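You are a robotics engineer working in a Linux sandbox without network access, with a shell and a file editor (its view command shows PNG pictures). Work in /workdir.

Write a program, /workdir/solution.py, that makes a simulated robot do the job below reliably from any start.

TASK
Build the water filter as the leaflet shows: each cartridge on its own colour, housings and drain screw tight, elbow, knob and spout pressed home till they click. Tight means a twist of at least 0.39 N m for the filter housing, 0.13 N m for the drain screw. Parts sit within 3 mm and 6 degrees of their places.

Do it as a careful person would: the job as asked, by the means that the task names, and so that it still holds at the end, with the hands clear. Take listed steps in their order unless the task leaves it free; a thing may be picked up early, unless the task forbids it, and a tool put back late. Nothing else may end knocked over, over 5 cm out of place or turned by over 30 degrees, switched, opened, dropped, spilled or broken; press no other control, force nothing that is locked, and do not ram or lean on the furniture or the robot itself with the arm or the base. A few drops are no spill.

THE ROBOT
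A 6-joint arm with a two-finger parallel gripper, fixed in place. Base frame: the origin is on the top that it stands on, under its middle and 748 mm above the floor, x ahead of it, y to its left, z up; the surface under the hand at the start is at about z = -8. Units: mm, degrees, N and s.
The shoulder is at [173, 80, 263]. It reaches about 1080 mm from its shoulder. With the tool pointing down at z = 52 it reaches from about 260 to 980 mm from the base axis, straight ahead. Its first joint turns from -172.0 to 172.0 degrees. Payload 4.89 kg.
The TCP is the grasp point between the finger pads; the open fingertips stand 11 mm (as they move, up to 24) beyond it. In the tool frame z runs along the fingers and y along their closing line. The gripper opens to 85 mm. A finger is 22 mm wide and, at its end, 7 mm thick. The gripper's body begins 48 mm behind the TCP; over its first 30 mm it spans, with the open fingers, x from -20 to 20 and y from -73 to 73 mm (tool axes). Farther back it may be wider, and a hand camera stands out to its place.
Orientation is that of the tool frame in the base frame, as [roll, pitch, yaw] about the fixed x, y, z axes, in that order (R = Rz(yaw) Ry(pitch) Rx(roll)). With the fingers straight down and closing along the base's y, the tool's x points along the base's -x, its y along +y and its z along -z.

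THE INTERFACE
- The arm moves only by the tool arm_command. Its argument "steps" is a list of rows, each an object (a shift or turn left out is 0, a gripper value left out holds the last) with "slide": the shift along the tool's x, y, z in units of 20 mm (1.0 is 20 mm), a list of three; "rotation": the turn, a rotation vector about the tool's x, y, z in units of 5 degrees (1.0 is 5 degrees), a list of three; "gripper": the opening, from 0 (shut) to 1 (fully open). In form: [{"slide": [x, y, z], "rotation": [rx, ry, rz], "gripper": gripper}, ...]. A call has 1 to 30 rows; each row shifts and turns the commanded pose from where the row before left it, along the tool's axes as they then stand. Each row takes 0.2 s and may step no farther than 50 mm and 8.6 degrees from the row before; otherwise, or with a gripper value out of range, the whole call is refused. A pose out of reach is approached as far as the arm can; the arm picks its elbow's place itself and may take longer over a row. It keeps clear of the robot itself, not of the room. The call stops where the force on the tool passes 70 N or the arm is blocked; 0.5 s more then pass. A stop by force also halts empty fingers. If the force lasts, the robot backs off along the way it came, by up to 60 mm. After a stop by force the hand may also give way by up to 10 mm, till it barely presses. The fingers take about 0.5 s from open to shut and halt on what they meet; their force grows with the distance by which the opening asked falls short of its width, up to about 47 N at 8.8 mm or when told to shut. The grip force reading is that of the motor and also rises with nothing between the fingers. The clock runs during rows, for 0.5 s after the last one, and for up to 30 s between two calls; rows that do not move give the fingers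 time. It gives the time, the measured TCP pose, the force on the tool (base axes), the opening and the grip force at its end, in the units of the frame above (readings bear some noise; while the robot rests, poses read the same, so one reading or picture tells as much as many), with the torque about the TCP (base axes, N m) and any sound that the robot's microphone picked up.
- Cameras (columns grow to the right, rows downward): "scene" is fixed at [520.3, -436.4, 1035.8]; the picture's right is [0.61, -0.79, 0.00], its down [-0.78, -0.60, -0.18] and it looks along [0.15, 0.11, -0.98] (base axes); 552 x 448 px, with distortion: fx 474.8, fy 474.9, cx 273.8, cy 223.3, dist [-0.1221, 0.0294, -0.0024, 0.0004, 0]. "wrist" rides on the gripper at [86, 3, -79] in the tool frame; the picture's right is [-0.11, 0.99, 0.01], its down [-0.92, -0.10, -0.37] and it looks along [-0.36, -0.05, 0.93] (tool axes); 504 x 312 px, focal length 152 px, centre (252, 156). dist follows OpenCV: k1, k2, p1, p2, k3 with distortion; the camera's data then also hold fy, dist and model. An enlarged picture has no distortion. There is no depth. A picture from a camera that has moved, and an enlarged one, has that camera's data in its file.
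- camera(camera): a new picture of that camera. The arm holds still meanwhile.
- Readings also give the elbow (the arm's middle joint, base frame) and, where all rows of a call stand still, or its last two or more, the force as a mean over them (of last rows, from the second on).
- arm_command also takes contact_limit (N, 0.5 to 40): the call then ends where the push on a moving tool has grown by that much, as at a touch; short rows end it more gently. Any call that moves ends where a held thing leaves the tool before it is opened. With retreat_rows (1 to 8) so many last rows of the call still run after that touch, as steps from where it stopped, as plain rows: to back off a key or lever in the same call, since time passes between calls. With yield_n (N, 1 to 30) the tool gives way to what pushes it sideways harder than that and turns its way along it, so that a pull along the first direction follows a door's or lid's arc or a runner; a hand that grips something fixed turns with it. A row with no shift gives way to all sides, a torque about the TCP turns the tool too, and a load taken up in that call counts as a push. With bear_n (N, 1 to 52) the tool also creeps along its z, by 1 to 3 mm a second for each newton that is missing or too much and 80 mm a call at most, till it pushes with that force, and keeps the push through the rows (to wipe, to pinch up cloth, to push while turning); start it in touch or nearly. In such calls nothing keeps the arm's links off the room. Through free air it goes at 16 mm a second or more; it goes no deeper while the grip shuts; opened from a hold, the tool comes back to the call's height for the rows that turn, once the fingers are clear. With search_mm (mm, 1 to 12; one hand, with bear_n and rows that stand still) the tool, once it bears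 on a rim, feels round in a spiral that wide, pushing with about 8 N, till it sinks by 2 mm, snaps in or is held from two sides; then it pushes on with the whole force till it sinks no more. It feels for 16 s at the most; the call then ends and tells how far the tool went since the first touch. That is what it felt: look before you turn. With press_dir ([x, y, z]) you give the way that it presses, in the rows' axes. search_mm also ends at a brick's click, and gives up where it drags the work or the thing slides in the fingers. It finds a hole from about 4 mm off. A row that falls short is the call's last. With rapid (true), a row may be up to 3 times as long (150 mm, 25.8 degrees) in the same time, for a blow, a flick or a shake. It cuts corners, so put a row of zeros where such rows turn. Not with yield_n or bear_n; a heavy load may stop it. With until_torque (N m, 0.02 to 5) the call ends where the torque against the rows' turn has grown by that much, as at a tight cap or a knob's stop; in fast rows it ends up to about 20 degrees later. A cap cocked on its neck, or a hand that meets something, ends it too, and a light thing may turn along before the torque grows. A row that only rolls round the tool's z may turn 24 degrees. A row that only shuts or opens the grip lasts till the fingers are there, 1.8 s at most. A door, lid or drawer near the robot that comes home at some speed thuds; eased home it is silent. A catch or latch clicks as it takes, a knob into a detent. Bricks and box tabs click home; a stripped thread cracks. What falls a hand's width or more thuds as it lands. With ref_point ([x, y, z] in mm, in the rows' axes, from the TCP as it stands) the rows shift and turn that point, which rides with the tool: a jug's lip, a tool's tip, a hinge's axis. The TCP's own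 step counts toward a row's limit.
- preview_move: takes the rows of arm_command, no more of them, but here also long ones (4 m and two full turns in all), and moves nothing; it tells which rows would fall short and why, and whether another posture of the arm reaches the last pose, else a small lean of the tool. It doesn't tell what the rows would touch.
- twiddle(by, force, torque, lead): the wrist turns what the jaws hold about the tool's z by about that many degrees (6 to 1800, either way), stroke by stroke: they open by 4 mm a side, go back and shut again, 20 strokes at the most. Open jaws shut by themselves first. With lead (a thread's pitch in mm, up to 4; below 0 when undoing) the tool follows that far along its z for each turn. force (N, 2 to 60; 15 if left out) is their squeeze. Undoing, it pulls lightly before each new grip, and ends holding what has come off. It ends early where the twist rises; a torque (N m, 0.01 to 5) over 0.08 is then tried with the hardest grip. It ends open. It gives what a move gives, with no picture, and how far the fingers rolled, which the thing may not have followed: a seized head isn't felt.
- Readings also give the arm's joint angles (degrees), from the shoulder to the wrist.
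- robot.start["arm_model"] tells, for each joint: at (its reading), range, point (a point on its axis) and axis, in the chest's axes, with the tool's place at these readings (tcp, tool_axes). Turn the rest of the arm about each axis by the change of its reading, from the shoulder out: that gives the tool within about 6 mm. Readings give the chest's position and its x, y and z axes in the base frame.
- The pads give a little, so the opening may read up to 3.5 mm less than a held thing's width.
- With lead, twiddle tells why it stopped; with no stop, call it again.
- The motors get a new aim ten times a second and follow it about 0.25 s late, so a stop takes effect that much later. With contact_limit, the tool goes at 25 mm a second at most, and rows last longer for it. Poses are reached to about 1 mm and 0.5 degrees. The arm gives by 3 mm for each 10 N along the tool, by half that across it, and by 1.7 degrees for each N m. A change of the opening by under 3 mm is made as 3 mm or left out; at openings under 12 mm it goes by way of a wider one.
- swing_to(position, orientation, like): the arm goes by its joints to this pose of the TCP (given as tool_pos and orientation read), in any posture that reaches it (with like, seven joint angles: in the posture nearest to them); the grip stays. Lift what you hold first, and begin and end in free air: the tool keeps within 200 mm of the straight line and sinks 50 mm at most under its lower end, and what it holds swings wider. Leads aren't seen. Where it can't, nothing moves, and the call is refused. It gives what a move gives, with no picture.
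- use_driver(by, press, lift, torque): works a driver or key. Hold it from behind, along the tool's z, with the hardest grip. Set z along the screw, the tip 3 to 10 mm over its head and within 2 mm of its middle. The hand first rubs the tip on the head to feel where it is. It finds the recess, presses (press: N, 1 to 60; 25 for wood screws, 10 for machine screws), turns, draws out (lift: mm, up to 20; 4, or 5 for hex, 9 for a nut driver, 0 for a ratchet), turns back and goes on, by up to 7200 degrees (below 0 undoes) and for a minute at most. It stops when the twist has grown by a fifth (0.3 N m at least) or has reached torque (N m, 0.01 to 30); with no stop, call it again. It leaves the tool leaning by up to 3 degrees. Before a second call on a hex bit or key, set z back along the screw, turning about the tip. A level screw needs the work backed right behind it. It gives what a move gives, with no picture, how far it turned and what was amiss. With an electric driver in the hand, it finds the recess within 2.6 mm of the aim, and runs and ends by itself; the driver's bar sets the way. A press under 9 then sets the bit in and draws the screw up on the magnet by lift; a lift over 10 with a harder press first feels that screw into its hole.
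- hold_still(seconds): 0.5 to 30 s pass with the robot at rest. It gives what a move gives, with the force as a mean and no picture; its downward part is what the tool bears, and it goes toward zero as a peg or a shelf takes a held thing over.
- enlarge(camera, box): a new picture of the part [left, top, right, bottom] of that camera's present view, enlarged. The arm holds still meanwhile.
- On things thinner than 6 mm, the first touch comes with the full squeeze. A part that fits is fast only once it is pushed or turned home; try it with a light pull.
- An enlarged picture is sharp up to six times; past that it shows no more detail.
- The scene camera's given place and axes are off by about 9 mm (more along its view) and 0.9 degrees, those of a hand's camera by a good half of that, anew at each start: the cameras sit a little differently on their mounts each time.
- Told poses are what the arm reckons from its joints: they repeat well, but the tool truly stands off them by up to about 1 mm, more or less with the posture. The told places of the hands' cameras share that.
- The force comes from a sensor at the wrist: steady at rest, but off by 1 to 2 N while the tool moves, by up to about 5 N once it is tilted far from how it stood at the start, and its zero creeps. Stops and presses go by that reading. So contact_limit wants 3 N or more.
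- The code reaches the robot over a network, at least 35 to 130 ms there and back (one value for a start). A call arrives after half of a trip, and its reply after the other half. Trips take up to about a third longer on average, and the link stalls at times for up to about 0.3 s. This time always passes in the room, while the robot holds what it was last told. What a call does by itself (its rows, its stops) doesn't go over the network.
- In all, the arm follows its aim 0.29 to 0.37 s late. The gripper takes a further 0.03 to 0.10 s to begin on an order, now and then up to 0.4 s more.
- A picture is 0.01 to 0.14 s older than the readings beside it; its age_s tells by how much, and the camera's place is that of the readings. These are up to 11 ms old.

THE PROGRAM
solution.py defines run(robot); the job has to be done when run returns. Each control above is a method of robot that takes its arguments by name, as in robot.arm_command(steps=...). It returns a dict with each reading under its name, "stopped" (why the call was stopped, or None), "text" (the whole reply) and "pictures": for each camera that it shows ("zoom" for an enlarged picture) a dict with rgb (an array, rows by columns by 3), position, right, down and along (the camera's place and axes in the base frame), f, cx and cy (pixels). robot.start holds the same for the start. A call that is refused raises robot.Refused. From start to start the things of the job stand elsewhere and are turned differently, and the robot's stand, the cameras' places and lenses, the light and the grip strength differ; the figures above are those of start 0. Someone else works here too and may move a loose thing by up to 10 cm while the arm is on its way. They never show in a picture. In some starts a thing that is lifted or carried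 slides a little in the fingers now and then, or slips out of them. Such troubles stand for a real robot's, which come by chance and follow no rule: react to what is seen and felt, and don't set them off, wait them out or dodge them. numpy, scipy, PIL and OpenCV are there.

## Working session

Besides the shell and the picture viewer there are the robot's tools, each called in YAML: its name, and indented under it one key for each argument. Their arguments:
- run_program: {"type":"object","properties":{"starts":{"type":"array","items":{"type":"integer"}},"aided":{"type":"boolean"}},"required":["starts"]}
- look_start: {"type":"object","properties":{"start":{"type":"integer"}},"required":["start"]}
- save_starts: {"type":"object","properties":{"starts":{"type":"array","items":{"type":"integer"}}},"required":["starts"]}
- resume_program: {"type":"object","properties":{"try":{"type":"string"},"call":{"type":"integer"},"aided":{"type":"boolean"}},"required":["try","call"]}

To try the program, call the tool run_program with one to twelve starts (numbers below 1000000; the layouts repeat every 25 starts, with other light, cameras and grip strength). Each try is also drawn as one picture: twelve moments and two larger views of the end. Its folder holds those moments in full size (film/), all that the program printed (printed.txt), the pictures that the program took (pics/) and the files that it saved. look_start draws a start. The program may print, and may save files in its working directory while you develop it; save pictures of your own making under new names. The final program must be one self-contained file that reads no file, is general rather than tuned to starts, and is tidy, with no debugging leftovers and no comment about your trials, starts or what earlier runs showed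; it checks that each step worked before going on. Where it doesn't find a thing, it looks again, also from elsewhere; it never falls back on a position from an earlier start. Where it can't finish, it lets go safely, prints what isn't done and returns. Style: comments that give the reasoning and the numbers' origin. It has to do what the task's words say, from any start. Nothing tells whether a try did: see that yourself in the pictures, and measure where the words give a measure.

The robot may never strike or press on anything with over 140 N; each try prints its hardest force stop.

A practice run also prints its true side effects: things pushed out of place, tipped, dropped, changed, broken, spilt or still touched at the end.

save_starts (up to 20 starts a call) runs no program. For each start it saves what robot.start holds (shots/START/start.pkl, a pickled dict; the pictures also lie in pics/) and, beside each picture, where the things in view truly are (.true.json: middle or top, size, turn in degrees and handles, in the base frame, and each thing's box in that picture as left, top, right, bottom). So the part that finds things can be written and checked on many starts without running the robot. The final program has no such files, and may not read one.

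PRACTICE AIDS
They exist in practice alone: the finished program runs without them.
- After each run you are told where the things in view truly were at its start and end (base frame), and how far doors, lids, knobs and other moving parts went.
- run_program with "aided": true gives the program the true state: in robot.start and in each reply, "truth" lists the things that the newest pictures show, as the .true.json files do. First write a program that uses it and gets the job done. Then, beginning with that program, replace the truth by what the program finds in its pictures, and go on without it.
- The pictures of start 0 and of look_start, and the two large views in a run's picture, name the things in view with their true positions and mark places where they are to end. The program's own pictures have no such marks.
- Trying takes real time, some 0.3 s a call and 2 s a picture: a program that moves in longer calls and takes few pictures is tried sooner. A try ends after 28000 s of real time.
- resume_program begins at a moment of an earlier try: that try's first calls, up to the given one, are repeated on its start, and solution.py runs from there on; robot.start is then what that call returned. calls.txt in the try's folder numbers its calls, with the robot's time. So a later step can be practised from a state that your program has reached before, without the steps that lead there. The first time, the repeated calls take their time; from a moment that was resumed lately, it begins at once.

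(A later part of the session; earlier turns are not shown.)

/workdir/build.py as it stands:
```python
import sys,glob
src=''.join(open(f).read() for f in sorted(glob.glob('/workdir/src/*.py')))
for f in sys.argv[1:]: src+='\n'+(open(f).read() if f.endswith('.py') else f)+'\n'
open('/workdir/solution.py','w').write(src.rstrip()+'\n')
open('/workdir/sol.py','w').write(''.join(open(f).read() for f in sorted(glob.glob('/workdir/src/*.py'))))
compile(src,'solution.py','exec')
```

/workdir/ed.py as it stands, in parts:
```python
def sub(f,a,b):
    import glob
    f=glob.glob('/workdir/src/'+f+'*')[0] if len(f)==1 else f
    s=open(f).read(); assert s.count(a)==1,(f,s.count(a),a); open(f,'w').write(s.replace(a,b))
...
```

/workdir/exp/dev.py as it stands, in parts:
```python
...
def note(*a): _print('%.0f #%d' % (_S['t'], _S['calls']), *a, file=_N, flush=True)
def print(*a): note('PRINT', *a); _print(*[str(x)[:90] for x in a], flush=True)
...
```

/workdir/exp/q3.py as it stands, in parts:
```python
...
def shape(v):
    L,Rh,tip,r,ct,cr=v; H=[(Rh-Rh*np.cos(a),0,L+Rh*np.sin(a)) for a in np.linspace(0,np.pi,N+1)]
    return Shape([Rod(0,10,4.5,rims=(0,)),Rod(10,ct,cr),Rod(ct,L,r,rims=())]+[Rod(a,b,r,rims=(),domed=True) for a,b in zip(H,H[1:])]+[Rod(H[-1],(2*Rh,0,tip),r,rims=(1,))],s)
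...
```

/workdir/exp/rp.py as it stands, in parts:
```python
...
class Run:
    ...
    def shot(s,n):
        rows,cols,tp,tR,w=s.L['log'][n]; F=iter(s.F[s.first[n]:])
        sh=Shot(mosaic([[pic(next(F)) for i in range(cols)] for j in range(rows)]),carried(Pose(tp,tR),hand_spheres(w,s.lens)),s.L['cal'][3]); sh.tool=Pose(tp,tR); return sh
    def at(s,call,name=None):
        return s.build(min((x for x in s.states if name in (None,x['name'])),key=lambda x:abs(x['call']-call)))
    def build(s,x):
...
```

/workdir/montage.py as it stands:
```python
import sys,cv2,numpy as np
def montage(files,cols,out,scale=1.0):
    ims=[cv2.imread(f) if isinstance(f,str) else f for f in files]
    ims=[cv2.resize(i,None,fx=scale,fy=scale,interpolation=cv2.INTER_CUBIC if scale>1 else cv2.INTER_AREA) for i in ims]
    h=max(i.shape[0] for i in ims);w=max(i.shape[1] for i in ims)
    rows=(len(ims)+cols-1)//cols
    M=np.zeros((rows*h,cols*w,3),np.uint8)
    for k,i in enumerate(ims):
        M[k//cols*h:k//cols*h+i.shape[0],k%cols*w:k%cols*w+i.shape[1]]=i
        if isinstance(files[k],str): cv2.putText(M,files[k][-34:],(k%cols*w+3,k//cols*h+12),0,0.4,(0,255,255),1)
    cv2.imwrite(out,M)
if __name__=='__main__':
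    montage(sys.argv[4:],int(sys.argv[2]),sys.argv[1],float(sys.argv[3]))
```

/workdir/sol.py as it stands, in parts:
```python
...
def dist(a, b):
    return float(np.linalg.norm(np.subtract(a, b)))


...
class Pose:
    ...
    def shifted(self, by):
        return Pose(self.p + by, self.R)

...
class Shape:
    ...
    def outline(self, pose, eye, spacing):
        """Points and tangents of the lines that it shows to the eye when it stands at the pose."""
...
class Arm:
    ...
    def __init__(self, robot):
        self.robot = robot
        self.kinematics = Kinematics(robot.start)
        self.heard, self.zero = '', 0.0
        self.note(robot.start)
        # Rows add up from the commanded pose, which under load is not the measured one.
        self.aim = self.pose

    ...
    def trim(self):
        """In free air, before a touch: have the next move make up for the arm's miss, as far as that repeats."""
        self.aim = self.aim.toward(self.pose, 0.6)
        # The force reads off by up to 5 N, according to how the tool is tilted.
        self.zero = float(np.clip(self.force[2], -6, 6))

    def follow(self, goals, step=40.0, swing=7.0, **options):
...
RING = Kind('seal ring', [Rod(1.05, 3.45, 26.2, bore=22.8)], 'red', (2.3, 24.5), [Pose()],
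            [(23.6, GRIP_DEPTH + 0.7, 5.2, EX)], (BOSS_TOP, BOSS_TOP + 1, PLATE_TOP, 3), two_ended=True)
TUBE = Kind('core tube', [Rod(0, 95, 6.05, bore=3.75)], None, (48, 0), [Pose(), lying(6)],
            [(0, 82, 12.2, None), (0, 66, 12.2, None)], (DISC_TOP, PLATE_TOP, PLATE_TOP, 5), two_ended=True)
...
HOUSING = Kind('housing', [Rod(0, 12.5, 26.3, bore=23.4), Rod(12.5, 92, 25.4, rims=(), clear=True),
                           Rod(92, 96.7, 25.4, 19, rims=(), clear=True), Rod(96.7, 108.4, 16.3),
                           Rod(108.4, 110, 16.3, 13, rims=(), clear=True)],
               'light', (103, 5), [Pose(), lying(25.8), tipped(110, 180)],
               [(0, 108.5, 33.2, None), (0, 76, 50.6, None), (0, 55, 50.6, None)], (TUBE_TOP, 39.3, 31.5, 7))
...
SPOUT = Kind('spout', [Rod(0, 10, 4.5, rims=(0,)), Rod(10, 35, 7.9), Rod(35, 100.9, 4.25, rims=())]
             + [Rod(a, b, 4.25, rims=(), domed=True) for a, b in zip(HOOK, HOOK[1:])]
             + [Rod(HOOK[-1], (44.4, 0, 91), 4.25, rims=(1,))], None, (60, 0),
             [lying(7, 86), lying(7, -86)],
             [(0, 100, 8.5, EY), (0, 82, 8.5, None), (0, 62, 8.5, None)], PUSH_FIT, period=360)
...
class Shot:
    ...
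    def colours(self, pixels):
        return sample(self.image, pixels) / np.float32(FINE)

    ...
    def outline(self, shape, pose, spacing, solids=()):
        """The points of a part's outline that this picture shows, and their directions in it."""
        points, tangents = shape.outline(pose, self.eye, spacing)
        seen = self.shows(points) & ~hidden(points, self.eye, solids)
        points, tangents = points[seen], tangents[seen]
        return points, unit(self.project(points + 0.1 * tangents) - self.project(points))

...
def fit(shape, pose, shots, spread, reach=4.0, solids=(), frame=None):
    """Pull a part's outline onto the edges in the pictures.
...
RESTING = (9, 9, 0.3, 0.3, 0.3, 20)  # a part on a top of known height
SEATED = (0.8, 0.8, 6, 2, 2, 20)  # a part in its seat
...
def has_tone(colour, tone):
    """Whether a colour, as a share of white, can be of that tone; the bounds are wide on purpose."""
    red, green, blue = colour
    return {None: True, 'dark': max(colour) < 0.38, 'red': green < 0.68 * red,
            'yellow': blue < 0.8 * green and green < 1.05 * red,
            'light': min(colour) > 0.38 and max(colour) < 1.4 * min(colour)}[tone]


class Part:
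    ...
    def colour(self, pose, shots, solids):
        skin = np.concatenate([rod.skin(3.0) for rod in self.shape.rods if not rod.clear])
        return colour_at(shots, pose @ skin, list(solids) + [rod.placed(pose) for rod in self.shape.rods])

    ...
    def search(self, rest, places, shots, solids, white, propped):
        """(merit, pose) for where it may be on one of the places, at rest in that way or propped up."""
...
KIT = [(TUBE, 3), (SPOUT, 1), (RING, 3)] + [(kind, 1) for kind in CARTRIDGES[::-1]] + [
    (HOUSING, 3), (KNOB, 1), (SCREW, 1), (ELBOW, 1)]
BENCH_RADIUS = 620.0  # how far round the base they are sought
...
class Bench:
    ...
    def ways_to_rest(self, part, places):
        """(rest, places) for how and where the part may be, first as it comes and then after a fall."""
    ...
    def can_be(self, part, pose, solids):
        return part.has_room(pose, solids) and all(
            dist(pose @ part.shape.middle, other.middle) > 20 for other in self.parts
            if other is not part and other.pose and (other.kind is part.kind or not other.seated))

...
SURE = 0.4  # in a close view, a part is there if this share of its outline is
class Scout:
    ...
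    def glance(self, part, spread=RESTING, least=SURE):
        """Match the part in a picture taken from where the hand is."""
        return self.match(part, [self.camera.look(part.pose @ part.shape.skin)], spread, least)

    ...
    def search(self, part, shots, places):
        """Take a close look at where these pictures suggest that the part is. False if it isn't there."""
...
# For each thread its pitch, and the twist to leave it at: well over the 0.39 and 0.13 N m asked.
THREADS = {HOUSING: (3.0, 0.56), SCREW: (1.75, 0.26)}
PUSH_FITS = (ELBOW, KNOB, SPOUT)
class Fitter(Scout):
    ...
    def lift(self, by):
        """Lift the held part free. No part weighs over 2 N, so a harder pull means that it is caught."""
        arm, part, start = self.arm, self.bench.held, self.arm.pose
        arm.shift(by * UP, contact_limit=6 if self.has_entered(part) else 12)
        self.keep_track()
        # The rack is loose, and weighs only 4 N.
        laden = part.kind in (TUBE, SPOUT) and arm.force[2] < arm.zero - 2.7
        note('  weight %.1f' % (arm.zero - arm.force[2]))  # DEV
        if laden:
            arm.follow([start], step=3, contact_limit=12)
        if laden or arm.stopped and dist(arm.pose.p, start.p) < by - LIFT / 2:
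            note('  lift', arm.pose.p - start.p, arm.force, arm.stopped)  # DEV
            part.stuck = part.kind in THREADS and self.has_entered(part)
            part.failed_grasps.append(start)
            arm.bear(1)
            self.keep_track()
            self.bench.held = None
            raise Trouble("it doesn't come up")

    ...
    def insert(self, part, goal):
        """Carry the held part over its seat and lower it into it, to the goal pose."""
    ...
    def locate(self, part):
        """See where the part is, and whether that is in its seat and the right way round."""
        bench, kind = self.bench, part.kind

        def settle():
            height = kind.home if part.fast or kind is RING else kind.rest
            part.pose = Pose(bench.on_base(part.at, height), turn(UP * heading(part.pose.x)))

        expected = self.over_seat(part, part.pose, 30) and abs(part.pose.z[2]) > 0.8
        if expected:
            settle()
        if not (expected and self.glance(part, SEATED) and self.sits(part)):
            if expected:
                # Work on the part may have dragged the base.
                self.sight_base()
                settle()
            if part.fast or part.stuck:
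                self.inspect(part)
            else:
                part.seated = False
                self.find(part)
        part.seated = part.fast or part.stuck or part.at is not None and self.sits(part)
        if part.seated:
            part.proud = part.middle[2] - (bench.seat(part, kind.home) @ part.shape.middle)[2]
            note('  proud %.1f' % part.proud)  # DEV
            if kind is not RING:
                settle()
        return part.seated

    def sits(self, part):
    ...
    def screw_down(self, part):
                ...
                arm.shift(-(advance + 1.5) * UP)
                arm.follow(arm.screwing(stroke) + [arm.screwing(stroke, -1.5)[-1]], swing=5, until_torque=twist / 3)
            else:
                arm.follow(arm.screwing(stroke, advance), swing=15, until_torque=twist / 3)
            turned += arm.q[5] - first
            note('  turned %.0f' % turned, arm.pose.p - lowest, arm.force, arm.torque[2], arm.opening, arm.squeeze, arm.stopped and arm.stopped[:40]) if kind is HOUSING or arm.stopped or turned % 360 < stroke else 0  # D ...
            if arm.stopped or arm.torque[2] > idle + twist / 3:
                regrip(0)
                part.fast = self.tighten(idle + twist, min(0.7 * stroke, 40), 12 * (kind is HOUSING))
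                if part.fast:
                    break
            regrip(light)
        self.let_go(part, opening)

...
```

```bash
cd /workdir && cat exp/rp.py exp/r6.py exp/r5.py exp/r3.py ed.py; ls runs | tail -40; df -h /workdir | tail -1
```

```text
"replay: R=Run('018_start0'); f,args,shots=R.at(call,name) rebuilds the Fitter at a logged call; draw(shot,[(shape,pose,colour)])"
import sys; sys.path+=['.','exp']
from data import *
import types,sol,builtins
from montage import montage
np.set_printoptions(precision=1,suppress=True,linewidth=200)
sol.note=lambda *a:print(*a); sol._true=lambda *a:''
class Run:
    def __init__(s,name):
        s.d=glob.glob('/workdir/runs/'+name)[0]; s.L=pickle.load(open(s.d+'/log.pkl','rb')); s.F=files(s.d); s.lens=Pose(*s.L['lens'])
        s.first=np.r_[0,np.cumsum([r*c for r,c,*_ in s.L['log']])]; s.states=s.L['states']; s.st=int(s.d.split('start')[-1].split('_')[0])
    def shot(s,n):
        rows,cols,tp,tR,w=s.L['log'][n]; F=iter(s.F[s.first[n]:])
        sh=Shot(mosaic([[pic(next(F)) for i in range(cols)] for j in range(rows)]),carried(Pose(tp,tR),hand_spheres(w,s.lens)),s.L['cal'][3]); sh.tool=Pose(tp,tR); return sh
    def at(s,call,name=None):
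        return s.build(min((x for x in s.states if name in (None,x['name'])),key=lambda x:abs(x['call']-call)))
    def build(s,x):
        f=Fitter(types.SimpleNamespace(preview_move=lambda **k:{'text':''},start=pickle.load(open('shots/%d/start.pkl'%(s.st%25),'rb')))); b=f.bench
        f.camera.lens=f.planner.lens=s.lens
        P=lambda p:p and Pose(*p); B=lambda v:v and Box(-v[2],v[2],Pose(v[0],v[1]))
        b.base,b.scale,b.table,b.white,b.walls,b.rack,b.ridge,b.boards=P(x['base']),x['scale'],x['table'],x['white'],[B(v) for v in x.get('walls',[])],B(x['rack']),B(x['ridge']),[B(v) for v in x['boards']]
        b.centre=P(s.states[0]['base']).p
        for name,pose,at,facing,seated,fast in x['parts']:
            p=Part([k for k,_ in KIT if k.name==name][0],b.scale,P(pose)); p.at,p.facing,p.seated,p.fast=at,facing,seated,fast; b.parts.append(p)
        f.arm.pose=f.arm.aim=P(x['tool']); f.arm.q=x['q']; f.arm.opening=x['opening']
        if x.get('held') is not None: b.held,b.hold=b.parts[x['held']],P(x['hold'])
        args=[b.parts[v] if t=='part' else P(v) if t=='pose' else [s.shot(n) for n in v] if t=='shots' else v for t,v in x['args']]
        n=iter(range(x['shot'],9999)); f.camera.look=lambda *a,**k:s.shot(next(n))
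        return f,args,x
def draw(shot,items,solids=(),size=620,crop=None,gain=1.3):
    im=np.clip(shot.rgb[...,::-1]*gain,0,255).astype('u1'); lo=np.zeros(2)
    if crop is not None:
        px=shot.project(crop); lo=np.clip(px.min(0)-25,0,None).astype(int); hi=(px.max(0)+25).astype(int); im=im[lo[1]:hi[1],lo[0]:hi[0]]
    k=size/max(im.shape); im=cv2.resize(im,None,fx=k,fy=k,interpolation=cv2.INTER_CUBIC)
    for (shape,pose),c in zip(items,[(0,255,0),(255,0,255),(0,255,255),(255,255,0)]*9):
        for u in (shot.project(shot.outline(shape,pose,7*shot.pixel_size(pose@shape.middle)/k,solids)[0])-lo+0.5)*k-0.5: cv2.circle(im,tuple((u*16).astype(int)),12,c,-1,cv2.LINE_AA,4)
    return im
"all ring matches after release"
from rp import *
import re,time
def one(name):
    R=Run(name); out=[]; L=[]; sol.note=lambda *a:L.append(a); N=open(R.d+'/notes.txt').read()
    for x in R.states:
        if x['name']=='match' and x['parts'][x['args'][0][1]][0]=='seal ring' and x['args'][2][1] in (SEATED,LOOSE):
            f,args,_=R.build(x); p=args[0]; m0=p.middle; t=time.time(); L.clear()
            m=re.search(r'#%d   match \D+ \d (\S+) \[([^\]]*)\] (\S+) (?:TRUE\[([^\]]*)\] tilt (\d+))?'%x['call'],N)
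            old=m0+np.array(m.group(2).split(),float); tr=old+np.array((m.group(4) or '0 0 0').split(),float)
            r=f.match(*args)
            if r is None: continue
            T=[l for l in L if 'tried' in l[0]][0]
            if not r or int(m.group(5) or 0)>2 or dist(tr,p.middle)>1.8 or any('propped' in l[0] for l in L): out.append('%s #%d %s %s err %s lean %.0f true %s | %s %s %.0f %s %.1fs'%(name,x['call'],r,L[-1][3],tr-p.middle,angle_between(p.pose.z,UP),m.group(5),*T,time.time()-t))
    return out
if __name__=='__main__':
    from multiprocessing import Pool
    for o in Pool(2).imap(one,sys.argv[1:]):
        if o: print(*o,sep='\n')
from rp import *
R=Run('024_start223')
for x in R.states:
    if 119<x['call']<160: print(x['name'],x['call'],x['shot'])
f,args,x=R.at(121,'find'); b=f.bench; part=args[0]
S=[R.shot(x['shot']+k) for k in (2,3,4)]
places=b.places(part.middle,170); part.pose=None
C=list(itertools.islice(b.candidates(part,S,places,thorough=True),4))
ims=[]
for m,pose in C[:2]:
    for sh in S: ims.append(draw(sh,[(part.shape,pose)],b.solids(part),size=480,crop=pose@(2*part.shape.skin)))
montage(ims,3,'tmp/m1.png')
part.pose=C[0][1]; print(part.pose.p-b.table*UP,part.pose.z*100, f.sits(part))
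m=f.planner.next_move(part); print(m.cost,m.grasp.tool.p,m.grasp.tool.z*100,m.grasp.hold.z*100,m.goal.p)
import time; t=time.time()
part.pose=C[0][1]; print(f.match(part,S[:2],LOOSE,0.3),time.time()-t,part.pose.z*100)
m=f.planner.next_move(part); print(m.cost,m.grasp.tool.p,m.grasp.tool.z*100,m.grasp.hold.z*100,m.goal.p)
"replay all match calls; print those that come out differently from the notes"
from rp import *
import re,time
def one(name):
    R=Run(name); out=[]; L=[]; sol.note=lambda *a:L.append(a); N=open(R.d+'/notes.txt').read()
    for x in R.states:
        if x['name']=='match':
            f,args,_=R.build(x); p=args[0]; m0=p.middle; t=time.time()
            m=re.search(r'#%d   match \D+ \d (\S+) \[([^\]]*)\] (\S+) (?:TRUE\[([^\]]*)\])?'%x['call'],N)
            if not m: continue
            old=m0+np.array(m.group(2).split(),float); r=f.match(*args); s=-1 if r is None else float(L[-1][3]); s0=float(m.group(1))
            tr=old+np.array(m.group(4).split(),float) if m.group(4) else old
            if max(s,s0)>0.33 and (dist(old,p.middle)>0.6 or abs(s0-s)>0.04): out.append('%s #%d %s %s %.2f>%.2f d%.1f e%.1f>%.1f lean %.1f %.1fs'%(name,x['call'],p.kind.name,args[2][:3],s0,s,dist(old,p.middle),dist(old,tr),dist(p.middle,tr),angle_between(p.pose.z,UP),time.time()-t))
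    return out
if __name__=='__main__':
    from multiprocessing import Pool
    for o in Pool(2).imap(one,sys.argv[1:]): print(*o,sep='\n')
def sub(f,a,b):
    import glob
    f=glob.glob('/workdir/src/'+f+'*')[0] if len(f)==1 else f
    s=open(f).read(); assert s.count(a)==1,(f,s.count(a),a); open(f,'w').write(s.replace(a,b))
def cut(f,a,b,new):
    "replace from the start of a up to (not including) b"
    import glob
    f=glob.glob('/workdir/src/'+f+'*')[0] if len(f)==1 else f
    s=open(f).read(); assert s.count(a)==1,(f,s.count(a),a); i=s.index(a); j=s.index(b,i+1) if b else len(s); open(f,'w').write(s[:i]+new+s[j:])
019_start0
020_start202
020_start203
020_start204
020_start205
020_start206
020_start207
020_start208
020_start209
021_start206
022_start203
022_start210
022_start211
022_start212
022_start213
022_start214
022_start215
022_start217
023_start215
024_start211
024_start215
024_start216
024_start218
024_start219
024_start220
024_start221
024_start223
025_start219
026_start0
027_start218
028_start218
029_start0
030_start211
030_start218
030_start219
030_start222
030_start223
030_start224
030_start226
030_start227
/dev/vda        252G  4.1G   78G   6% /
```

```bash
cd /workdir && export OMP_NUM_THREADS=1 OPENBLAS_NUM_THREADS=1 && grep -n "weight" runs/030_start227/notes.txt | tail -12; grep -n "twist\|base" runs/030_start226/notes.txt | sed -n 1,80p | cut -c1-150; sed -n '/#12[0-9] /,/#16[0-9] /p' runs/030_start222/notes.txt | cut -c1-170 | head -50
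```

```text
152:369 #268   weight 2.2
167:403 #334   weight 1.6
194:528 #396   weight 1.3
220:649 #446   weight 1.2
271:794 #521   weight 1.5
310:1023 #637   weight 1.5
327:1061 #665   weight 1.4
352:1114 #698   weight 1.0
380:1176 #740   weight 3.0
390:1209 #760   weight 3.1
400:1246 #780   weight 5.4
410:1277 #800   weight 2.6
25:97 #76   base 0.86 [0.3 0.1 0. ] 0.06 [ 727.1 -233.8   -0.2]
40:129 #95   base 0.73 [0.1 0.2 0. ] 0.01 [ 727.1 -233.4   -0.2]
55:158 #114   base 0.65 [-0.3  0.   0. ] 0.07 [ 726.8 -233.3   -0.2]
70:185 #137   base 0.77 [ 0.8 -0.2  0. ] 0.24 [ 727.4 -233.4   -0.2]
85:211 #157   base 0.81 [-0.3  0.   0. ] 0.04 [ 727.1 -233.3   -0.2]
100:240 #177   base 0.68 [ 0.2 -0.2  0. ] 0.06 [ 727.3 -233.5   -0.2]
116:267 #199   base 0.73 [ 0.1 -0.2  0. ] 0.13 [ 727.  -233.6   -0.2]
131:299 #224   base 0.76 [ 0.1 -0.   0. ] 0.07 [ 726.9 -233.7   -0.2]
146:337 #358   base 0.72 [ 0.3 -0.   0. ] 0.00 [ 727.1 -233.8   -0.2]
161:376 #444   base 0.60 [-0.4 -0.1  0. ] 0.19 [ 726.5 -233.6   -0.2]
171:405 #460   base 0.62 [ 1.1 -0.3 -0. ] 0.26 [ 727.1 -234.3   -0.2]
176:460 #478     twist -163.8 0.19 [-1.7  1.2  7.1]
177:461 #479     twist -162.1 0.38 [-1.9 -0.1  7.6]
178:462 #480     twist -160.2 0.6 [-0.9 -0.2  7.2]
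190:491 #516   base 0.64 [3.4 4.4 0. ] 3.33 [ 730.5 -229.9   -0.2]
199:514 #531   base 0.59 [0.4 0.  0. ] 0.36 [ 730.4 -229.7   -0.2]
203:567 #546     twist -164.7 0.81 [0.1 0.2 8.6]
214:603 #586   base 0.53 [0.  0.6 0. ] 0.60 [ 730.4 -229.1   -0.2]
223:627 #599   base 0.55 [ 1.1 -0.2 -0. ] 0.04 [ 731.8 -229.6   -0.2]
228:682 #617     twist -163.8 0.17 [ 0.  -1.8  8.9]
229:683 #618     twist -161.6 0.42 [-3.4  0.6 10.8]
230:684 #619     twist -159.6 0.56 [ 2.5  0.5 10.2]
231:685 #620     twist -157.6 -0.28 [-5.9 -0.2  9.3]
232:685 #621     twist -156.1 0.45 [1.7 1.5 4.9]
233:686 #622     twist -153.8 0.62 [0.  0.2 4.8]
244:716 #637   base 0.65 [-14.3  -6.    0. ] 9.26 [ 717.5 -235.7   -0.2]
247:720 #641   base 0.64 [ 0.1 -0.   0. ] 0.08 [ 717.7 -235.6   -0.2]
256:731 #651   base 0.59 [-0.6 -0.5 -0. ] 0.03 [ 717.3 -236.    -0.2]
265:928 #748     twist -88.5 0.09 [ 0.2 -0.6 -0.5]
266:929 #749     twist -86.4 0.09 [ 0.  -0.4 -0.4]
267:930 #750     twist -84.5 0.09 [ 0.  -0.3 -0.2]
268:931 #751     twist -82.4 0.09 [ 0.3 -0.4 -0.7]
269:932 #752     twist -80.5 0.1 [ 0.3 -0.1 -0.6]
270:933 #753     twist -79.5 0.57 [ 0.2  0.7 -0.3]
289:1003 #799   base 0.42 [-0.7  1.3  0. ] 0.34 [ 716.6 -234.7   -0.2]
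297:1014 #812   base 0.48 [-0.2 -0.2  0. ] 0.26 [ 717.  -235.4   -0.2]
306:1038 #828   base 0.51 [-0.3  0.3  0. ] 0.05 [ 716.7 -235.1   -0.2]
314:1052 #838   base 0.61 [ 0.4 -0.9  0. ] 0.21 [ 717.3 -236.4   -0.2]
330:1089 #860   base 0.63 [-0.   0.1  0. ] 0.03 [ 717.2 -236.3   -0.2]
338:1099 #870   base 0.57 [-0.3 -0.2 -0. ] 0.06 [ 717.  -236.5   -0.2]
354:1139 #896   base 0.37 [ 0.7  0.  -0. ] 0.07 [ 717.7 -236.5   -0.2]
362:1156 #908   base 0.58 [-0.6 -0.   0. ] 0.00 [ 717.3 -236.2   -0.2]
374:1178 #922 FINAL filter base [ 0.  0. 21.] turn 0 tilt 0
390:1178 #922 FINAL filter base [ 0.  0. 21.] turn 0 tilt 0
211 #121   in hand 0.92 0.94 aside 0.9 [-0.8 -0.2 -0.1] [ 0.3  0.1 -0.2] TRUE[ 1.6 -0.1 -0.6] tilt 0 TRUE[ 0.8  0.3 -0.7] tilt 0
211 #122   base 0.75 [ 0.1 -0.3  0. ] 0.03 [ 733.9 -202.6   -3.6]
211 #123   guide 0.63 [-0.3  0.2  0. ]
214 #126   over [ 0.2 -0.7  1.5] -0.2
216 #127   down [ 0.4 -0.1 -1.1] [-0.3  0.5  0.5] stopped in row 3: the force on the tool 
219 #130   match seal ring 1 0.50 [ 0.3 -1.8 -0. ] 0.4 TRUE[-2.8 -4.5 12.4] tilt 27
219 #132   base 0.77 [ 0.2 -0.8  0. ] 0.23 [ 733.9 -203.2   -3.6]
224 #136   rival 0.54 0.81 [-2.7 -5.1 -1.7]
224 #136   match seal ring 2 0.81 [-3.  -6.  -3.2] 8.8 TRUE[ 0.7  0.7 15.6] tilt 27
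224 #136   sits [  1.2  -6.7 -22.1] lean 8.8 yaw 0.0
224 #136 PRINT seal ring: no way to grip it
247 #138   match seal ring 1 0.48 [-0.3  0.8 -2.2] 0.6 TRUE[-2.1 -6.1 14.6] tilt 27
247 #138   sits [ -0.8   0.4 -21.2] lean 0.6 yaw 0.0
247 #138   sits [ -0.8   0.4 -21.2] lean 0.6 yaw 0.0
247 #138   proud -2.2
266 #179   candidate knob 0.43 [ 860.4 -295.8   10.4] 0.00018226108978300836
306 #183   match knob 2 0.57 [ 0.6 -0.4 -0.9] 0.4 TRUE[0.  0.1 0.5] tilt 90
306 #183 PART 3 core tube 76.0
306 #183   plan az 135 tilt -10 -> az 150 tilt -10 cost 1 3 [ 819.9 -235.4   27.1]
316 #185   match core tube 1 0.75 [-0.9  0.7  0.1] 0.0 TRUE[ 1.  -1.2 -0.1] tilt 0
323 #189   gripped 14.0 14.1 [ 0.1  0.3 -0.1] 53.7
323 #190   match core tube 1 0.59 [ 0.5 -0.5  0.1] 0.4 TRUE[ 0.4 -0.8 -0.2] tilt 0
324 #191   weight 0.3
328 #193   in hand 0.61 0.65 aside 1.0 [ 1.   0.1 -2.5] [ 0.  -1.3 -0. ] TRUE[ 0.5 -0.6  0.9] tilt 1 TRUE[ 1.7 -1.4 -1.3] tilt 1
328 #194   base 0.87 [-0.   0.1  0. ] 0.02 [ 733.9 -203.1   -3.6]
328 #195   guide 0.82 [-0.1  0.1  0. ]
332 #198   over [ 0.3 -0.3 15.1] 0.2
334 #199   down [-0.3 -0.1  9. ] [ 0.1  0.1 -0.7] stopped in row 6: the force on the tool 
337 #201   searched [-0.3 -0.1  9. ] [-0.1 -0.1  0.4]
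340 #204   match core tube 1 0.70 [-1.1  0.4  2.2] 0.9 TRUE[ 1.3 -0.6 -2.1] tilt 0
340 #204   sits [-1.4 -0.5  2.2] lean 0.9 yaw 0.0
340 #204   sits [-1.4 -0.5  2.2] lean 0.9 yaw 0.0
340 #204   proud 2.2
340 #204 PART 4 core tube 0.0
340 #204   plan az 150 tilt -10 -> az 150 tilt -10 cost 1 3 [ 750.6 -181.3   27.1]
344 #206   match core tube 1 0.66 [0.1 0.4 0.1] 0.0 TRUE[ 0.3 -0.5 -0.1] tilt 0
351 #210   gripped 14.0 14.1 [ 0.  -0.2 -0.4] 53.8
351 #211   match core tube 1 0.55 [ 1.1 -0.7  0. ] 0.4 TRUE[-0.7 -0.8  0.9] tilt 0
353 #212   weight 1.5
358 #214   in hand 0.60 0.58 aside 0.8 [-0.9 -0.4  1.4] [ 0.3  0.5 -0.1] TRUE[-0.8 -0.7  0.5] tilt 0 TRUE[-1.5  0.2  1.8] tilt 0
358 #216   base 0.77 [-0.2  0.   0. ] 0.06 [ 733.6 -202.9   -3.6]
358 #217   guide 0.82 [-0.  0.  0.]
362 #220   over [-0.4 -0.6 15.5] -0.4
365 #221   down [ 0.6  0.2 -0.2] [ 0.   0.  -0.1] stopped in row 11: the force on the tool
368 #224   match core tube 1 0.56 [-0.6 -0.4  1. ] 0.2 TRUE[ 0.2 -0.7 -0.9] tilt 0
368 #224   sits [-0.4 -0.7  1. ] lean 0.2 yaw 0.0
368 #224   sits [-0.4 -0.7  1. ] lean 0.2 yaw 0.0
368 #224   proud 1.0
368 #224 PART 5 core tube -76.0
368 #224   plan az 150 tilt -20 -> az 150 tilt -20 cost 2 3 [ 681.2 -127.4   27.1]
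```

```bash
cd /workdir && export OMP_NUM_THREADS=1 OPENBLAS_NUM_THREADS=1 && cat > tmp/p1.py <<'EOF'
import sys; sys.path.insert(0,'/workdir')
from ed import *
sub('b','''        self.heard, self.zero = '', 0.0
        self.note(robot.start)
''','''        self.heard, self.zero, self.zero_torque = '', 0.0, np.zeros(3)
        self.note(robot.start)
''')
sub('b','''        self.zero = float(np.clip(self.force[2], -6, 6))
''','''        self.zero, self.zero_torque = float(np.clip(self.force[2], -6, 6)), self.torque
''')
sub('i','''        # The rack is loose, and weighs only 4 N.
        laden = part.kind in (TUBE, SPOUT) and arm.force[2] < arm.zero - 2.7
        note('  weight %.1f' % (arm.zero - arm.force[2]))  # DEV
''','''        # The rack is loose and weighs only 4 N, but it hangs far to one side.
        laden = part.kind in (TUBE, SPOUT) and arm.force[2] < arm.zero - 2.2 and dist(arm.torque, arm.zero_torque) > 0.14
        note('  weight %.1f %.2f' % (arm.zero - arm.force[2], dist(arm.torque, arm.zero_torque)))  # DEV
''')
sub('i','HOUSING: (3.0, 0.56)','HOUSING: (3.0, 0.5)')
sub('i','12 * (kind is HOUSING))','16 * (kind is HOUSING))')
sub('i','''        if not (expected and self.glance(part, SEATED) and self.sits(part)):
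''','''        # From one side, a ring that hangs askew differs little from one that lies flat and shows all its outline.
        if not (expected and self.glance(part, SEATED, 0.85 if kind is RING else SURE) and self.sits(part)):
''')
EOF
python3 tmp/p1.py; python3 build.py exp/dev.py; grep -n "PRINT\|candidate\|HEARD" runs/030_start224/notes.txt | cut -c1-160 | sed -n 1,70p; grep -l "slipped\|slipping" runs/*/notes.txt
```

```text
1:39 #64   candidate core tube 0.52 [ 890.6 -505.7   56.4] 0.9999998399787128
2:39 #64   candidate core tube 0.52 [ 844.1 -560.8   56.4] 0.9999994781024382
3:39 #64   candidate core tube 0.43 [ 797.5 -616.    56.4] 0.9999993805732924
4:39 #64   candidate spout 0.47 [ 933.2 -422.    76.2] 0.9974496775436483
5:39 #64   candidate seal ring 0.81 [ 557.3 -390.9   13.1] 0.9999998318691524
6:39 #64   candidate seal ring 0.81 [ 618.8 -458.4   13.3] 0.9999994324469893
7:39 #64   candidate seal ring 0.80 [ 489.9 -330.3   13. ] 0.9999998875737338
8:39 #64   candidate orange cartridge 0.82 [422.2  38.6  44.9] 0.9999985364195779
9:39 #64   candidate black cartridge 0.91 [604.4   5.3  44.9] 0.999999334791288
10:39 #64   candidate white cartridge 0.83 [670.9 -89.   44.9] 0.9999990769087965
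11:39 #64   candidate housing 0.62 [ 567.1 -136.7   27.4] -0.002136880835416994
12:39 #64   candidate housing 0.61 [ 308.2 -299.2   27.5] -0.001910434366151237
13:39 #64   candidate housing 0.60 [ 413.5 -157.6   27.7] -0.0015701917679498054
14:39 #64   candidate knob 0.69 [ 672.1 -597.5   13.3] 0.99999985563688
15:39 #64   candidate drain screw 0.72 [ 524.3 -447.6   10.7] 0.9999998435202786
16:39 #64   candidate elbow 0.47 [ 557.4 -506.6    5.6] -0.0007681998477342822
83:204 #149     HEARD thud
85:204 #149 PRINT core tube: it has slipped out of the jaws
90:229 #168   candidate core tube 0.56 [ 616.7 -450.7   15.7] 0.0020520158160858464
92:243 #173   candidate core tube 0.40 [ 665.8 -396.6   35.4] -0.00013091824589102097
94:252 #177   candidate core tube 0.38 [ 815.4 -439.6   22.4] -9.77082994145647e-05
96:261 #182   candidate core tube 0.38 [ 744.5 -523.1   22.3] 0.00026595164225144663
98:288 #226   candidate core tube 0.40 [700.3 -16.5   4.7] 0.0004575787889121711
102:327 #231 PRINT core tube: no way to grip it
105:336 #237 PRINT core tube: no way to grip it
108:344 #243 PRINT core tube: no way to grip it
111:353 #248 PRINT core tube: no way to grip it
114:362 #254 PRINT core tube: no way to grip it
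115:362 #254 PRINT Not done: core tube, core tube, orange cartridge, black cartridge, white cartridge, housing, housing, housing, drain screw, elbow, knob, spou
runs/022_start211/notes.txt
runs/024_start211/notes.txt
runs/024_start219/notes.txt
runs/024_start220/notes.txt
runs/024_start223/notes.txt
runs/030_start211/notes.txt
runs/030_start223/notes.txt
runs/030_start224/notes.txt
```

```bash
cd /workdir && export OMP_NUM_THREADS=1 OPENBLAS_NUM_THREADS=1 && grep -n "slipp\|not where\|jaws missed\|has shifted" runs/02*/notes.txt runs/030*/notes.txt | cut -c1-140; cat > exp/r7.py <<'EOF'
"replay of the dropped tube's search"
from rp import *
import time
R=Run('030_start224')
for x in R.states:
    if 148<x['call']<232: print(x['name'],x['call'],x['shot'])
f,args,x=R.at(152,'find'); b=f.bench; part=args[0]
first=[R.shot(k) for k in range(5)]
S=[R.shot(x['shot']+k) for k in (2,3,4)]
places=b.places(part.middle,170); part.pose=None
solids=b.solids(part)
for propped,(rest,spots) in itertools.product((False,True),b.ways_to_rest(part,places)):
    t=time.time()
    for m,pose in part.search(rest,spots,S,solids,b.white,propped):
        if m>0.2: print(propped,'%.2f'%m,pose@part.shape.middle,'%.2f'%pose.z[2],b.can_be(part,pose,solids),'before %.2f'%fit(part.shape,pose,first,RESTING,3.0,solids)[1])
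    print('t %.1f'%(time.time()-t))
EOF
python3 exp/r7.py
```

```text
runs/022_start210/notes.txt:50:146 #107 PRINT seal ring: it has shifted
runs/022_start211/notes.txt:385:1459 #818 PRINT elbow: it has slipped out of the jaws
runs/022_start211/notes.txt:508:1814 #1040 PRINT spout: the jaws missed it
runs/022_start212/notes.txt:187:508 #323 PRINT housing: the jaws missed it
runs/022_start214/notes.txt:326:1156 #639 PRINT knob: it is not where it was
runs/022_start215/notes.txt:150:359 #253 PRINT housing: it is not where it was
runs/024_start211/notes.txt:136:319 #224 PRINT white cartridge: it has slipped out of the jaws
runs/024_start219/notes.txt:111:247 #190 PRINT orange cartridge: it has slipped out of the jaws
runs/024_start219/notes.txt:222:660 #401 PRINT housing: the jaws missed it
runs/024_start219/notes.txt:228:678 #417 PRINT housing: the jaws missed it
runs/024_start219/notes.txt:234:696 #434 PRINT housing: the jaws missed it
runs/024_start219/notes.txt:240:713 #451 PRINT housing: the jaws missed it
runs/024_start219/notes.txt:246:727 #468 PRINT housing: the jaws missed it
runs/024_start220/notes.txt:294:1116 #623 PRINT elbow: it has slipped out of the jaws
runs/024_start220/notes.txt:307:1163 #651 PRINT elbow: it has slipped out of the jaws
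runs/024_start223/notes.txt:53:159 #116 PRINT seal ring: it has slipped out of the jaws
runs/030_start211/notes.txt:223:672 #697 PRINT housing: it has slipped out of the jaws
runs/030_start211/notes.txt:305:1167 #959 PRINT elbow: the jaws missed it
runs/030_start223/notes.txt:25:126 #80 PRINT seal ring: the jaws missed it
runs/030_start223/notes.txt:180:526 #358 PRINT black cartridge: it has slipped out of the jaws
runs/030_start223/notes.txt:304:997 #727 PRINT drain screw: it has slipped out of the jaws
runs/030_start224/notes.txt:85:204 #149 PRINT core tube: it has slipped out of the jaws
find 152 35
match 156 37
match 173 42
match 177 44
match 182 46
match 186 48
match 231 54
install 231 54
False 0.70 [ 890.8 -505.4   56.4] 1.00 False before 0.59
False 0.24 [ 875.9 -507.4   56.4] 1.00 False before 0.20
False 0.21 [ 889.3 -562.1   56.4] 1.00 True before 0.02
t 0.5
False 0.48 [ 743.8 -357.6   83.2] 1.00 False before 0.12
False 0.37 [ 890.  -505.3   70.2] 1.00 False before 0.27
t 0.5
False 0.56 [ 616.7 -450.7   15.7] 0.00 True before 0.27
False 0.40 [ 665.8 -396.6   35.4] -0.00 True before 0.15
False 0.38 [ 744.5 -523.1   22.3] 0.00 True before 0.37
False 0.21 [ 839.1 -593.1   22.4] -0.00 True before 0.19
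False 0.21 [ 741.2 -326.9   35.4] -0.00 False before 0.10
False 0.38 [ 815.4 -439.6   22.4] -0.00 True before 0.26
t 4.6
True 0.55 [ 890.2 -505.7   56.7] 1.00 False before 0.52
True 0.56 [ 744.2 -356.7   82.7] 1.00 False before 0.09
True 0.21 [ 762.1 -495.1   58. ] 0.77 True before 0.14
True 0.56 [ 744.6 -356.3   81.6] 1.00 False before 0.06
True 0.28 [ 910.6 -425.7   92. ] 1.00 True before 0.12
True 0.25 [ 758.7 -361.6   51.1] 0.77 False before 0.15
True 0.55 [ 890.2 -505.7   56.7] 1.00 False before 0.53
True 0.24 [ 917.6 -423.4   72.4] 1.00 False before 0.19
True 0.54 [ 744.6 -356.3   81.6] 1.00 False before 0.05
t 7.6
True 0.45 [ 745.2 -355.7   83.5] 1.00 False before 0.07
True 0.56 [ 890.1 -505.6   57. ] 1.00 False before 0.57
True 0.20 [ 771.5 -470.9  105.4] 0.83 True before 0.07
True 0.44 [ 745.1 -355.8   83.9] 1.00 False before 0.07
True 0.20 [ 914.6 -423.3   89.4] 1.00 True before 0.08
True 0.48 [ 892.4 -505.5   60.1] 0.99 False before 0.42
True 0.43 [ 889.9 -505.6   60. ] 1.00 False before 0.38
True 0.22 [ 914.2 -420.4   82.6] 1.00 True before 0.11
t 7.2
True 0.61 [ 749.7 -467.7   29.8] -0.13 True before 0.07
True 0.22 [ 743.7 -388.2   29.1] 0.07 False before 0.13
True 0.36 [ 745.5 -526.6    9.4] -0.02 False before 0.33
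True 0.33 [ 750.7 -466.7   25.8] 0.07 True before 0.10
True 0.26 [ 934.7 -461.6   51. ] -0.00 True before 0.15
True 0.61 [ 617.3 -449.9   12.7] -0.00 False before 0.37
True 0.64 [ 749.7 -467.6   30. ] -0.13 True before 0.09
True 0.58 [ 612.7 -454.1    5.6] 0.00 False before 0.31
True 0.40 [ 832.3 -601.    11.8] 0.03 False before 0.37
t 10.7
```

```bash
cd /workdir && export OMP_NUM_THREADS=1 OPENBLAS_NUM_THREADS=1 && sed -n 86,101p runs/030_start224/notes.txt | cut -c1-150; cat > exp/r7.py <<'EOF'
"replay of the dropped tube's search"
from rp import *
import time
R=Run('030_start224')
f,args,x=R.at(152,'find'); b=f.bench; part=args[0]
first=[R.shot(k) for k in range(5)]
for S,places in (([R.shot(x['shot']+k) for k in (2,3,4)],b.places(part.middle,170)),([R.shot(k) for k in range(48,52)],b.places(b.centre,BENCH_RADIUS))):
  solids=b.solids(part)
  for propped,(rest,spots) in itertools.product((False,True),list(b.ways_to_rest(part,places))[2:]):
    t=time.time()
    for m,pose in part.search(rest,spots,S,solids,b.white,propped):
        if m>0.2 and b.can_be(part,pose,solids): print(propped,'%.2f'%m,pose@part.shape.middle,'%.2f'%pose.z[2],'before %.2f'%fit(part.shape,pose,first,RESTING,3.0,solids)[1],'along',['%.2f'%fit(part.shape,pose.shifted(d*pose.z),S,(1,1,0.3,0.3,0.3,1),1.5,solids)[1] for d in (-55,55)],part.colour(pose,S,solids)/b.white*100)
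    print('t %.1f'%(time.time()-t))
EOF
python3 exp/r7.py
```

```text
206 #151   slow way out
214 #156   match core tube 2 0.18 [ 1.   2.1 -2.6] 2.1 TRUE[ -33.1   82.5 -176.5] tilt 0
223 #163   tight [ 812.3 -410.8  338.9]
226 #165   tight [ 758.8 -497.9  338.8]
229 #168   candidate core tube 0.56 [ 616.7 -450.7   15.7] 0.0020520158160858464
243 #173   match core tube 2 0.26 [-0.7  1.4  1.6] 3.8 TRUE[134.  -18.7  12.7] tilt 83
243 #173   candidate core tube 0.40 [ 665.8 -396.6   35.4] -0.00013091824589102097
252 #177   match core tube 2 0.20 [ 0.2 -0.4 -1.8] 0.3 TRUE[78.1 40.  50.4] tilt 0
252 #177   candidate core tube 0.38 [ 815.4 -439.6   22.4] -9.77082994145647e-05
261 #182   match core tube 2 0.28 [ 1.5  0.3 -3.3] 1.2 TRUE[-66.9 -28.7  11. ] tilt 83
261 #182   candidate core tube 0.38 [ 744.5 -523.1   22.3] 0.00026595164225144663
271 #186   match core tube 2 0.27 [ 1.8  0.9 -3.3] 0.7 TRUE[ 3.7 54.2 11. ] tilt 83
288 #226   candidate core tube 0.40 [700.3 -16.5   4.7] 0.0004575787889121711
327 #231   rival 0.28 0.65 [ 2.2 12.9 -0.1]
327 #231   match core tube 2 0.65 [ 3.7 12.7 -0.6] 1.6 TRUE[  40.  -353.2   79.9] tilt 0
327 #231   sits [-222.7  173.3  -79.2] lean 89.9 yaw 0.0
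False 0.56 [ 616.7 -450.7   15.7] 0.00 before 0.27 along ['0.05', '0.19'] [82.6 64.7 47.8]
False 0.40 [ 665.8 -396.6   35.4] -0.00 before 0.15 along ['0.12', '0.08'] [61.6 61.1 60.6]
False 0.38 [ 744.5 -523.1   22.3] 0.00 before 0.37 along ['0.20', '0.22'] [53.8 45.3 32.6]
False 0.21 [ 839.1 -593.1   22.4] -0.00 before 0.19 along ['0.03', '0.13'] [40.  36.3 31.7]
False 0.38 [ 815.4 -439.6   22.4] -0.00 before 0.26 along ['0.22', '0.24'] [59.  46.4 32.8]
t 4.2
True 0.61 [ 749.7 -467.7   29.8] -0.13 before 0.07 along ['0.21', '0.14'] [43.6 44.4 44.4]
True 0.33 [ 750.7 -466.7   25.8] 0.07 before 0.10 along ['0.08', '0.18'] [44.8 45.8 44.9]
True 0.26 [ 934.7 -461.6   51. ] -0.00 before 0.15 along ['0.09', '0.13'] [35.9 36.2 30.6]
True 0.64 [ 749.7 -467.6   30. ] -0.13 before 0.09 along ['0.19', '0.15'] [44.  45.1 45.2]
t 11.4
False 0.35 [ 825.6 -647.3    4.7] 0.00 before 0.27 along ['0.21', '0.31'] [47.3 37.6 28.5]
False 0.39 [700.4 -16.6   4.7] 0.00 before 0.43 along ['0.24', '0.29'] [55.2 42.8 31.3]
False 0.32 [ 840.7 -636.     4.7] -0.00 before 0.29 along ['0.20', '0.27'] [46.7 36.6 27.9]
False 0.32 [ 884.4 -599.3    4.7] -0.00 before 0.27 along ['0.29', '0.31'] [47.4 37.3 28.6]
False 0.36 [ 924.3 -566.6    4.6] -0.00 before 0.38 along ['0.26', '0.27'] [47.6 37.5 29.1]
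False 0.33 [ 869.3 -611.8    4.7] -0.00 before 0.25 along ['0.33', '0.30'] [47.  37.1 28. ]
False 0.29 [ 565.9 -545.9    4.8] 0.00 before 0.25 along ['0.10', '0.13'] [64.1 49.7 36.4]
False 0.23 [ 649.5 -175.8   35.4] 0.00 before 0.26 along ['0.11', '0.12'] [48.  48.  46.8]
False 0.39 [ 987.4 -515.1    4.7] 0.00 before 0.42 along ['0.30', '0.13'] [45.6 35.8 27.2]
False 0.24 [ 805.3 -667.9    4.8] -0.00 before 0.33 along ['0.21', '0.13'] [48.3 37.9 29.4]
t 30.8
True 0.23 [1046.9 -175.4   13.1] 0.77 before 0.00 along ['0.00', '0.00'] [nan nan nan]
True 0.32 [ 593.4 -163.8   10.6] 0.20 before 0.31 along ['0.19', '0.03'] [38.9 42.7 44. ]
True 0.51 [ 749.1 -467.3   30.4] -0.12 before 0.14 along ['0.24', '0.13'] [50.7 49.4 47.1]
True 0.20 [1119.2 -206.3    2.8] -0.27 before 0.22 along ['0.03', '0.17'] [25.4 23.9 21. ]
True 0.21 [ 996.2 -572.7  -11.1] -0.17 before 0.21 along ['0.12', '0.13'] [35.  35.1 36.2]
True 0.50 [ 749.1 -467.3   30.6] -0.12 before 0.12 along ['0.21', '0.13'] [50.6 49.4 47.2]
True 0.22 [ 954.  -422.4   53. ] 0.05 before 0.14 along ['0.08', '0.09'] [44.4 37.3 29. ]
True 0.20 [1100.8 -254.9   15.6] -0.57 before 0.21 along ['0.17', '0.14'] [42.9 31.  22.6]
True 0.37 [703.3 -16.2  -2.4] -0.11 before 0.42 along ['0.24', '0.25'] [53.8 40.7 30. ]
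True 0.22 [1104.9 -202.6  -12.1] 0.13 before 0.27 along ['0.28', '0.18'] [37.8 26.8 17.7]
t 35.9
```

```bash
cd /workdir && export OMP_NUM_THREADS=1 OPENBLAS_NUM_THREADS=1 && cat exp/t2.py | head -50; cat > exp/r8.py <<'EOF'
"colours of all true matches"
from rp import *
import re,time
def one(name):
    R=Run(name); out=[]; L=[]; sol.note=lambda *a:L.append(a); N=open(R.d+'/notes.txt').read()
    f,args,_=R.build([x for x in R.states if x['name']=='install'][0]); S=[R.shot(k) for k in range(5)]
    for p in f.bench.parts:
        if p.pose: out.append((p.kind.name+' survey',p.colour(p.pose,S,f.bench.solids(p))/f.bench.white,name,0))
    del S
    for x in R.states:
        if x['name']=='match':
            m=re.search(r'#%d   match \D+ \d (\S+) \[([^\]]*)\] (\S+) (?:TRUE\[([^\]]*)\])?'%x['call'],N)
            if not m or not m.group(4) or float(m.group(1))<0.4 or np.linalg.norm(np.array(m.group(4).split(),float))>(6 if 'spout' in m.group(0) else 3.5): continue
            f,args,_=R.build(x); p=args[0]; so=f.bench.solids(p)
            pose,sh=fit(p.shape,p.pose.shifted(np.array(m.group(2).split(),float)),args[1],args[2],4,so)
            if sh>0.4: out.append((p.kind.name,p.colour(pose,args[1],so)/f.bench.white,name,x['call']))
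    return out
if __name__=='__main__':
    from multiprocessing import Pool
    O=sum(Pool(2).map(one,sys.argv[1:]),[]); pickle.dump(O,open('tmp/colours.pkl','wb'))
    np.set_printoptions(precision=2)
    for k in sorted({o[0] for o in O}):
        C=np.array([o[1] for o in O if o[0]==k]); tone=[x.tone for x,_ in KIT if k.startswith(x.name)][0]
        print(k,len(C),'fails',sum(not has_tone(c,tone) for c in C),'max/min',np.nanpercentile(C.max(1)/C.min(1),[0,50,95,100]),'min',np.nanpercentile(C.min(1),[0,5,50,100]),'max',np.nanpercentile(C.max(1),[0,50,95,100]))
EOF
time python3 exp/r8.py $(cd runs; ls -d 024* 030*)
```

```text
import sys,time; sys.path+=['.','exp']
from data import *
import warnings; warnings.simplefilter('ignore')
NAME={'seal ring':'ring','core tube':'tube','white cartridge':'sediment','black cartridge':'carbon','orange cartridge':'resin','housing':'housing','drain screw':'screw','knob':'knob','elbow':'elbow','spout':'spout'}
SETS=['016_start20%d'%i for i in range(4)]+['017_start2%02d'%i for i in (4,5,6,7,8,9,10,11,14,15,17,22)]
def one(d):
    P,B,s=panoramas('runs/'+d); t=time.time(); T=truth('runs/'+d) if os.path.exists('runs/'+d+'/truth.json') else []
    import sol; L=[]; sol.note=lambda *a:L.append(a)
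    b=Bench(); b.set_up(B,s,P); D=b.take_stock(P); b.push_walls_back()
    line='%s %.0fs'%(d[-3:],time.time()-t)+' walls %d'%len(b.walls)+' rack '+' '.join('%.2f'%m for m in b.rack_merit[:1])
    for kind,n in KIT:
        F=[a for a in L if a[1]==kind.name]; TT=[x['centre'] for x in T if NAME[kind.name] in x['name']]
        line+='|'+NAME[kind.name][:3]+' '+' '.join('%s%s'%(f[2][2:],'' if len(TT)<n or min([dist(f[3],c) for c in TT]+[99])<9 else 'X') for f in F)+' MISS'*(len(F)<n)
    pickle.dump(b,open('tmp/bench%s.pkl'%d.split('start')[1],'wb'))
    return line+' doubt %s'%[p.kind.name for p in D]
if __name__=='__main__':
    from multiprocessing import Pool
    cv2.setNumThreads(1)
    for l in Pool(2).imap(one,sys.argv[1:] or SETS): print(l,flush=True)
black cartridge 45 fails 0 max/min [1.   1.08 1.16 1.21] min [0.08 0.09 0.12 0.21] max [0.1  0.13 0.18 0.21]
black cartridge survey 16 fails 0 max/min [1.02 1.06 1.14 1.17] min [0.12 0.13 0.14 0.17] max [0.14 0.15 0.18 0.18]
core tube 127 fails 0 max/min [1.   1.1  1.19 1.24] min [0.2  0.23 0.3  0.43] max [0.22 0.33 0.4  0.44]
core tube survey 48 fails 0 max/min [1.01 1.07 1.12 1.13] min [0.32 0.32 0.37 0.43] max [0.34 0.4  0.45 0.46]
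drain screw 68 fails 0 max/min [ 1.93  3.24  5.95 10.44] min [0.03 0.05 0.1  0.16] max [0.2  0.33 0.4  0.41]
drain screw survey 16 fails 0 max/min [2.29 3.07 5.47 6.34] min [0.08 0.09 0.12 0.15] max [0.28 0.37 0.48 0.49]
elbow 156 fails 28 max/min [1.   1.04 1.15 1.3 ] min [0.14 0.18 0.52 0.83] max [0.16 0.55 0.72 0.84]
elbow survey 16 fails 0 max/min [1.01 1.03 1.09 1.09] min [0.5  0.5  0.62 0.71] max [0.51 0.65 0.73 0.74]
housing 192 fails 22 max/min [1.   1.06 1.15 1.26] min [0.28 0.36 0.51 0.87] max [0.31 0.56 0.72 0.87]
housing survey 48 fails 0 max/min [1.   1.04 1.11 1.16] min [0.53 0.56 0.67 0.86] max [0.58 0.71 0.82 0.89]
knob 73 fails 0 max/min [1.   1.06 1.22 1.41] min [0.07 0.1  0.15 0.31] max [0.08 0.16 0.22 0.32]
knob survey 15 fails 0 max/min [1.01 1.04 1.13 1.13] min [0.15 0.16 0.18 0.23] max [0.16 0.19 0.23 0.24]
orange cartridge 44 fails 0 max/min [3.16 4.59 6.22 6.67] min [0.05 0.07 0.11 0.21] max [0.31 0.47 0.57 0.74]
orange cartridge survey 16 fails 0 max/min [2.9  3.92 5.31 5.4 ] min [0.1  0.1  0.15 0.19] max [0.46 0.57 0.63 0.63]
seal ring 152 fails 1 max/min [1.42 2.99 4.02 4.82] min [0.08 0.1  0.15 0.41] max [0.24 0.44 0.58 0.62]
seal ring survey 48 fails 0 max/min [2.01 2.54 3.25 3.32] min [0.19 0.2  0.24 0.3 ] max [0.54 0.63 0.7  0.71]
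spout 13 fails 0 max/min [1.07 1.18 1.43 1.43] min [0.24 0.24 0.31 0.41] max [0.31 0.38 0.43 0.46]
spout survey 16 fails 0 max/min [1.15 1.25 1.29 1.31] min [0.36 0.36 0.37 0.41] max [0.43 0.46 0.49 0.49]
white cartridge 42 fails 10 max/min [1.02 1.06 1.13 1.19] min [0.27 0.34 0.42 0.57] max [0.31 0.45 0.58 0.61]
white cartridge survey 16 fails 0 max/min [1.03 1.06 1.16 1.22] min [0.42 0.42 0.47 0.55] max [0.44 0.51 0.57 0.58]
real	0m33.360s
user	0m58.583s
sys	0m1.962s
```

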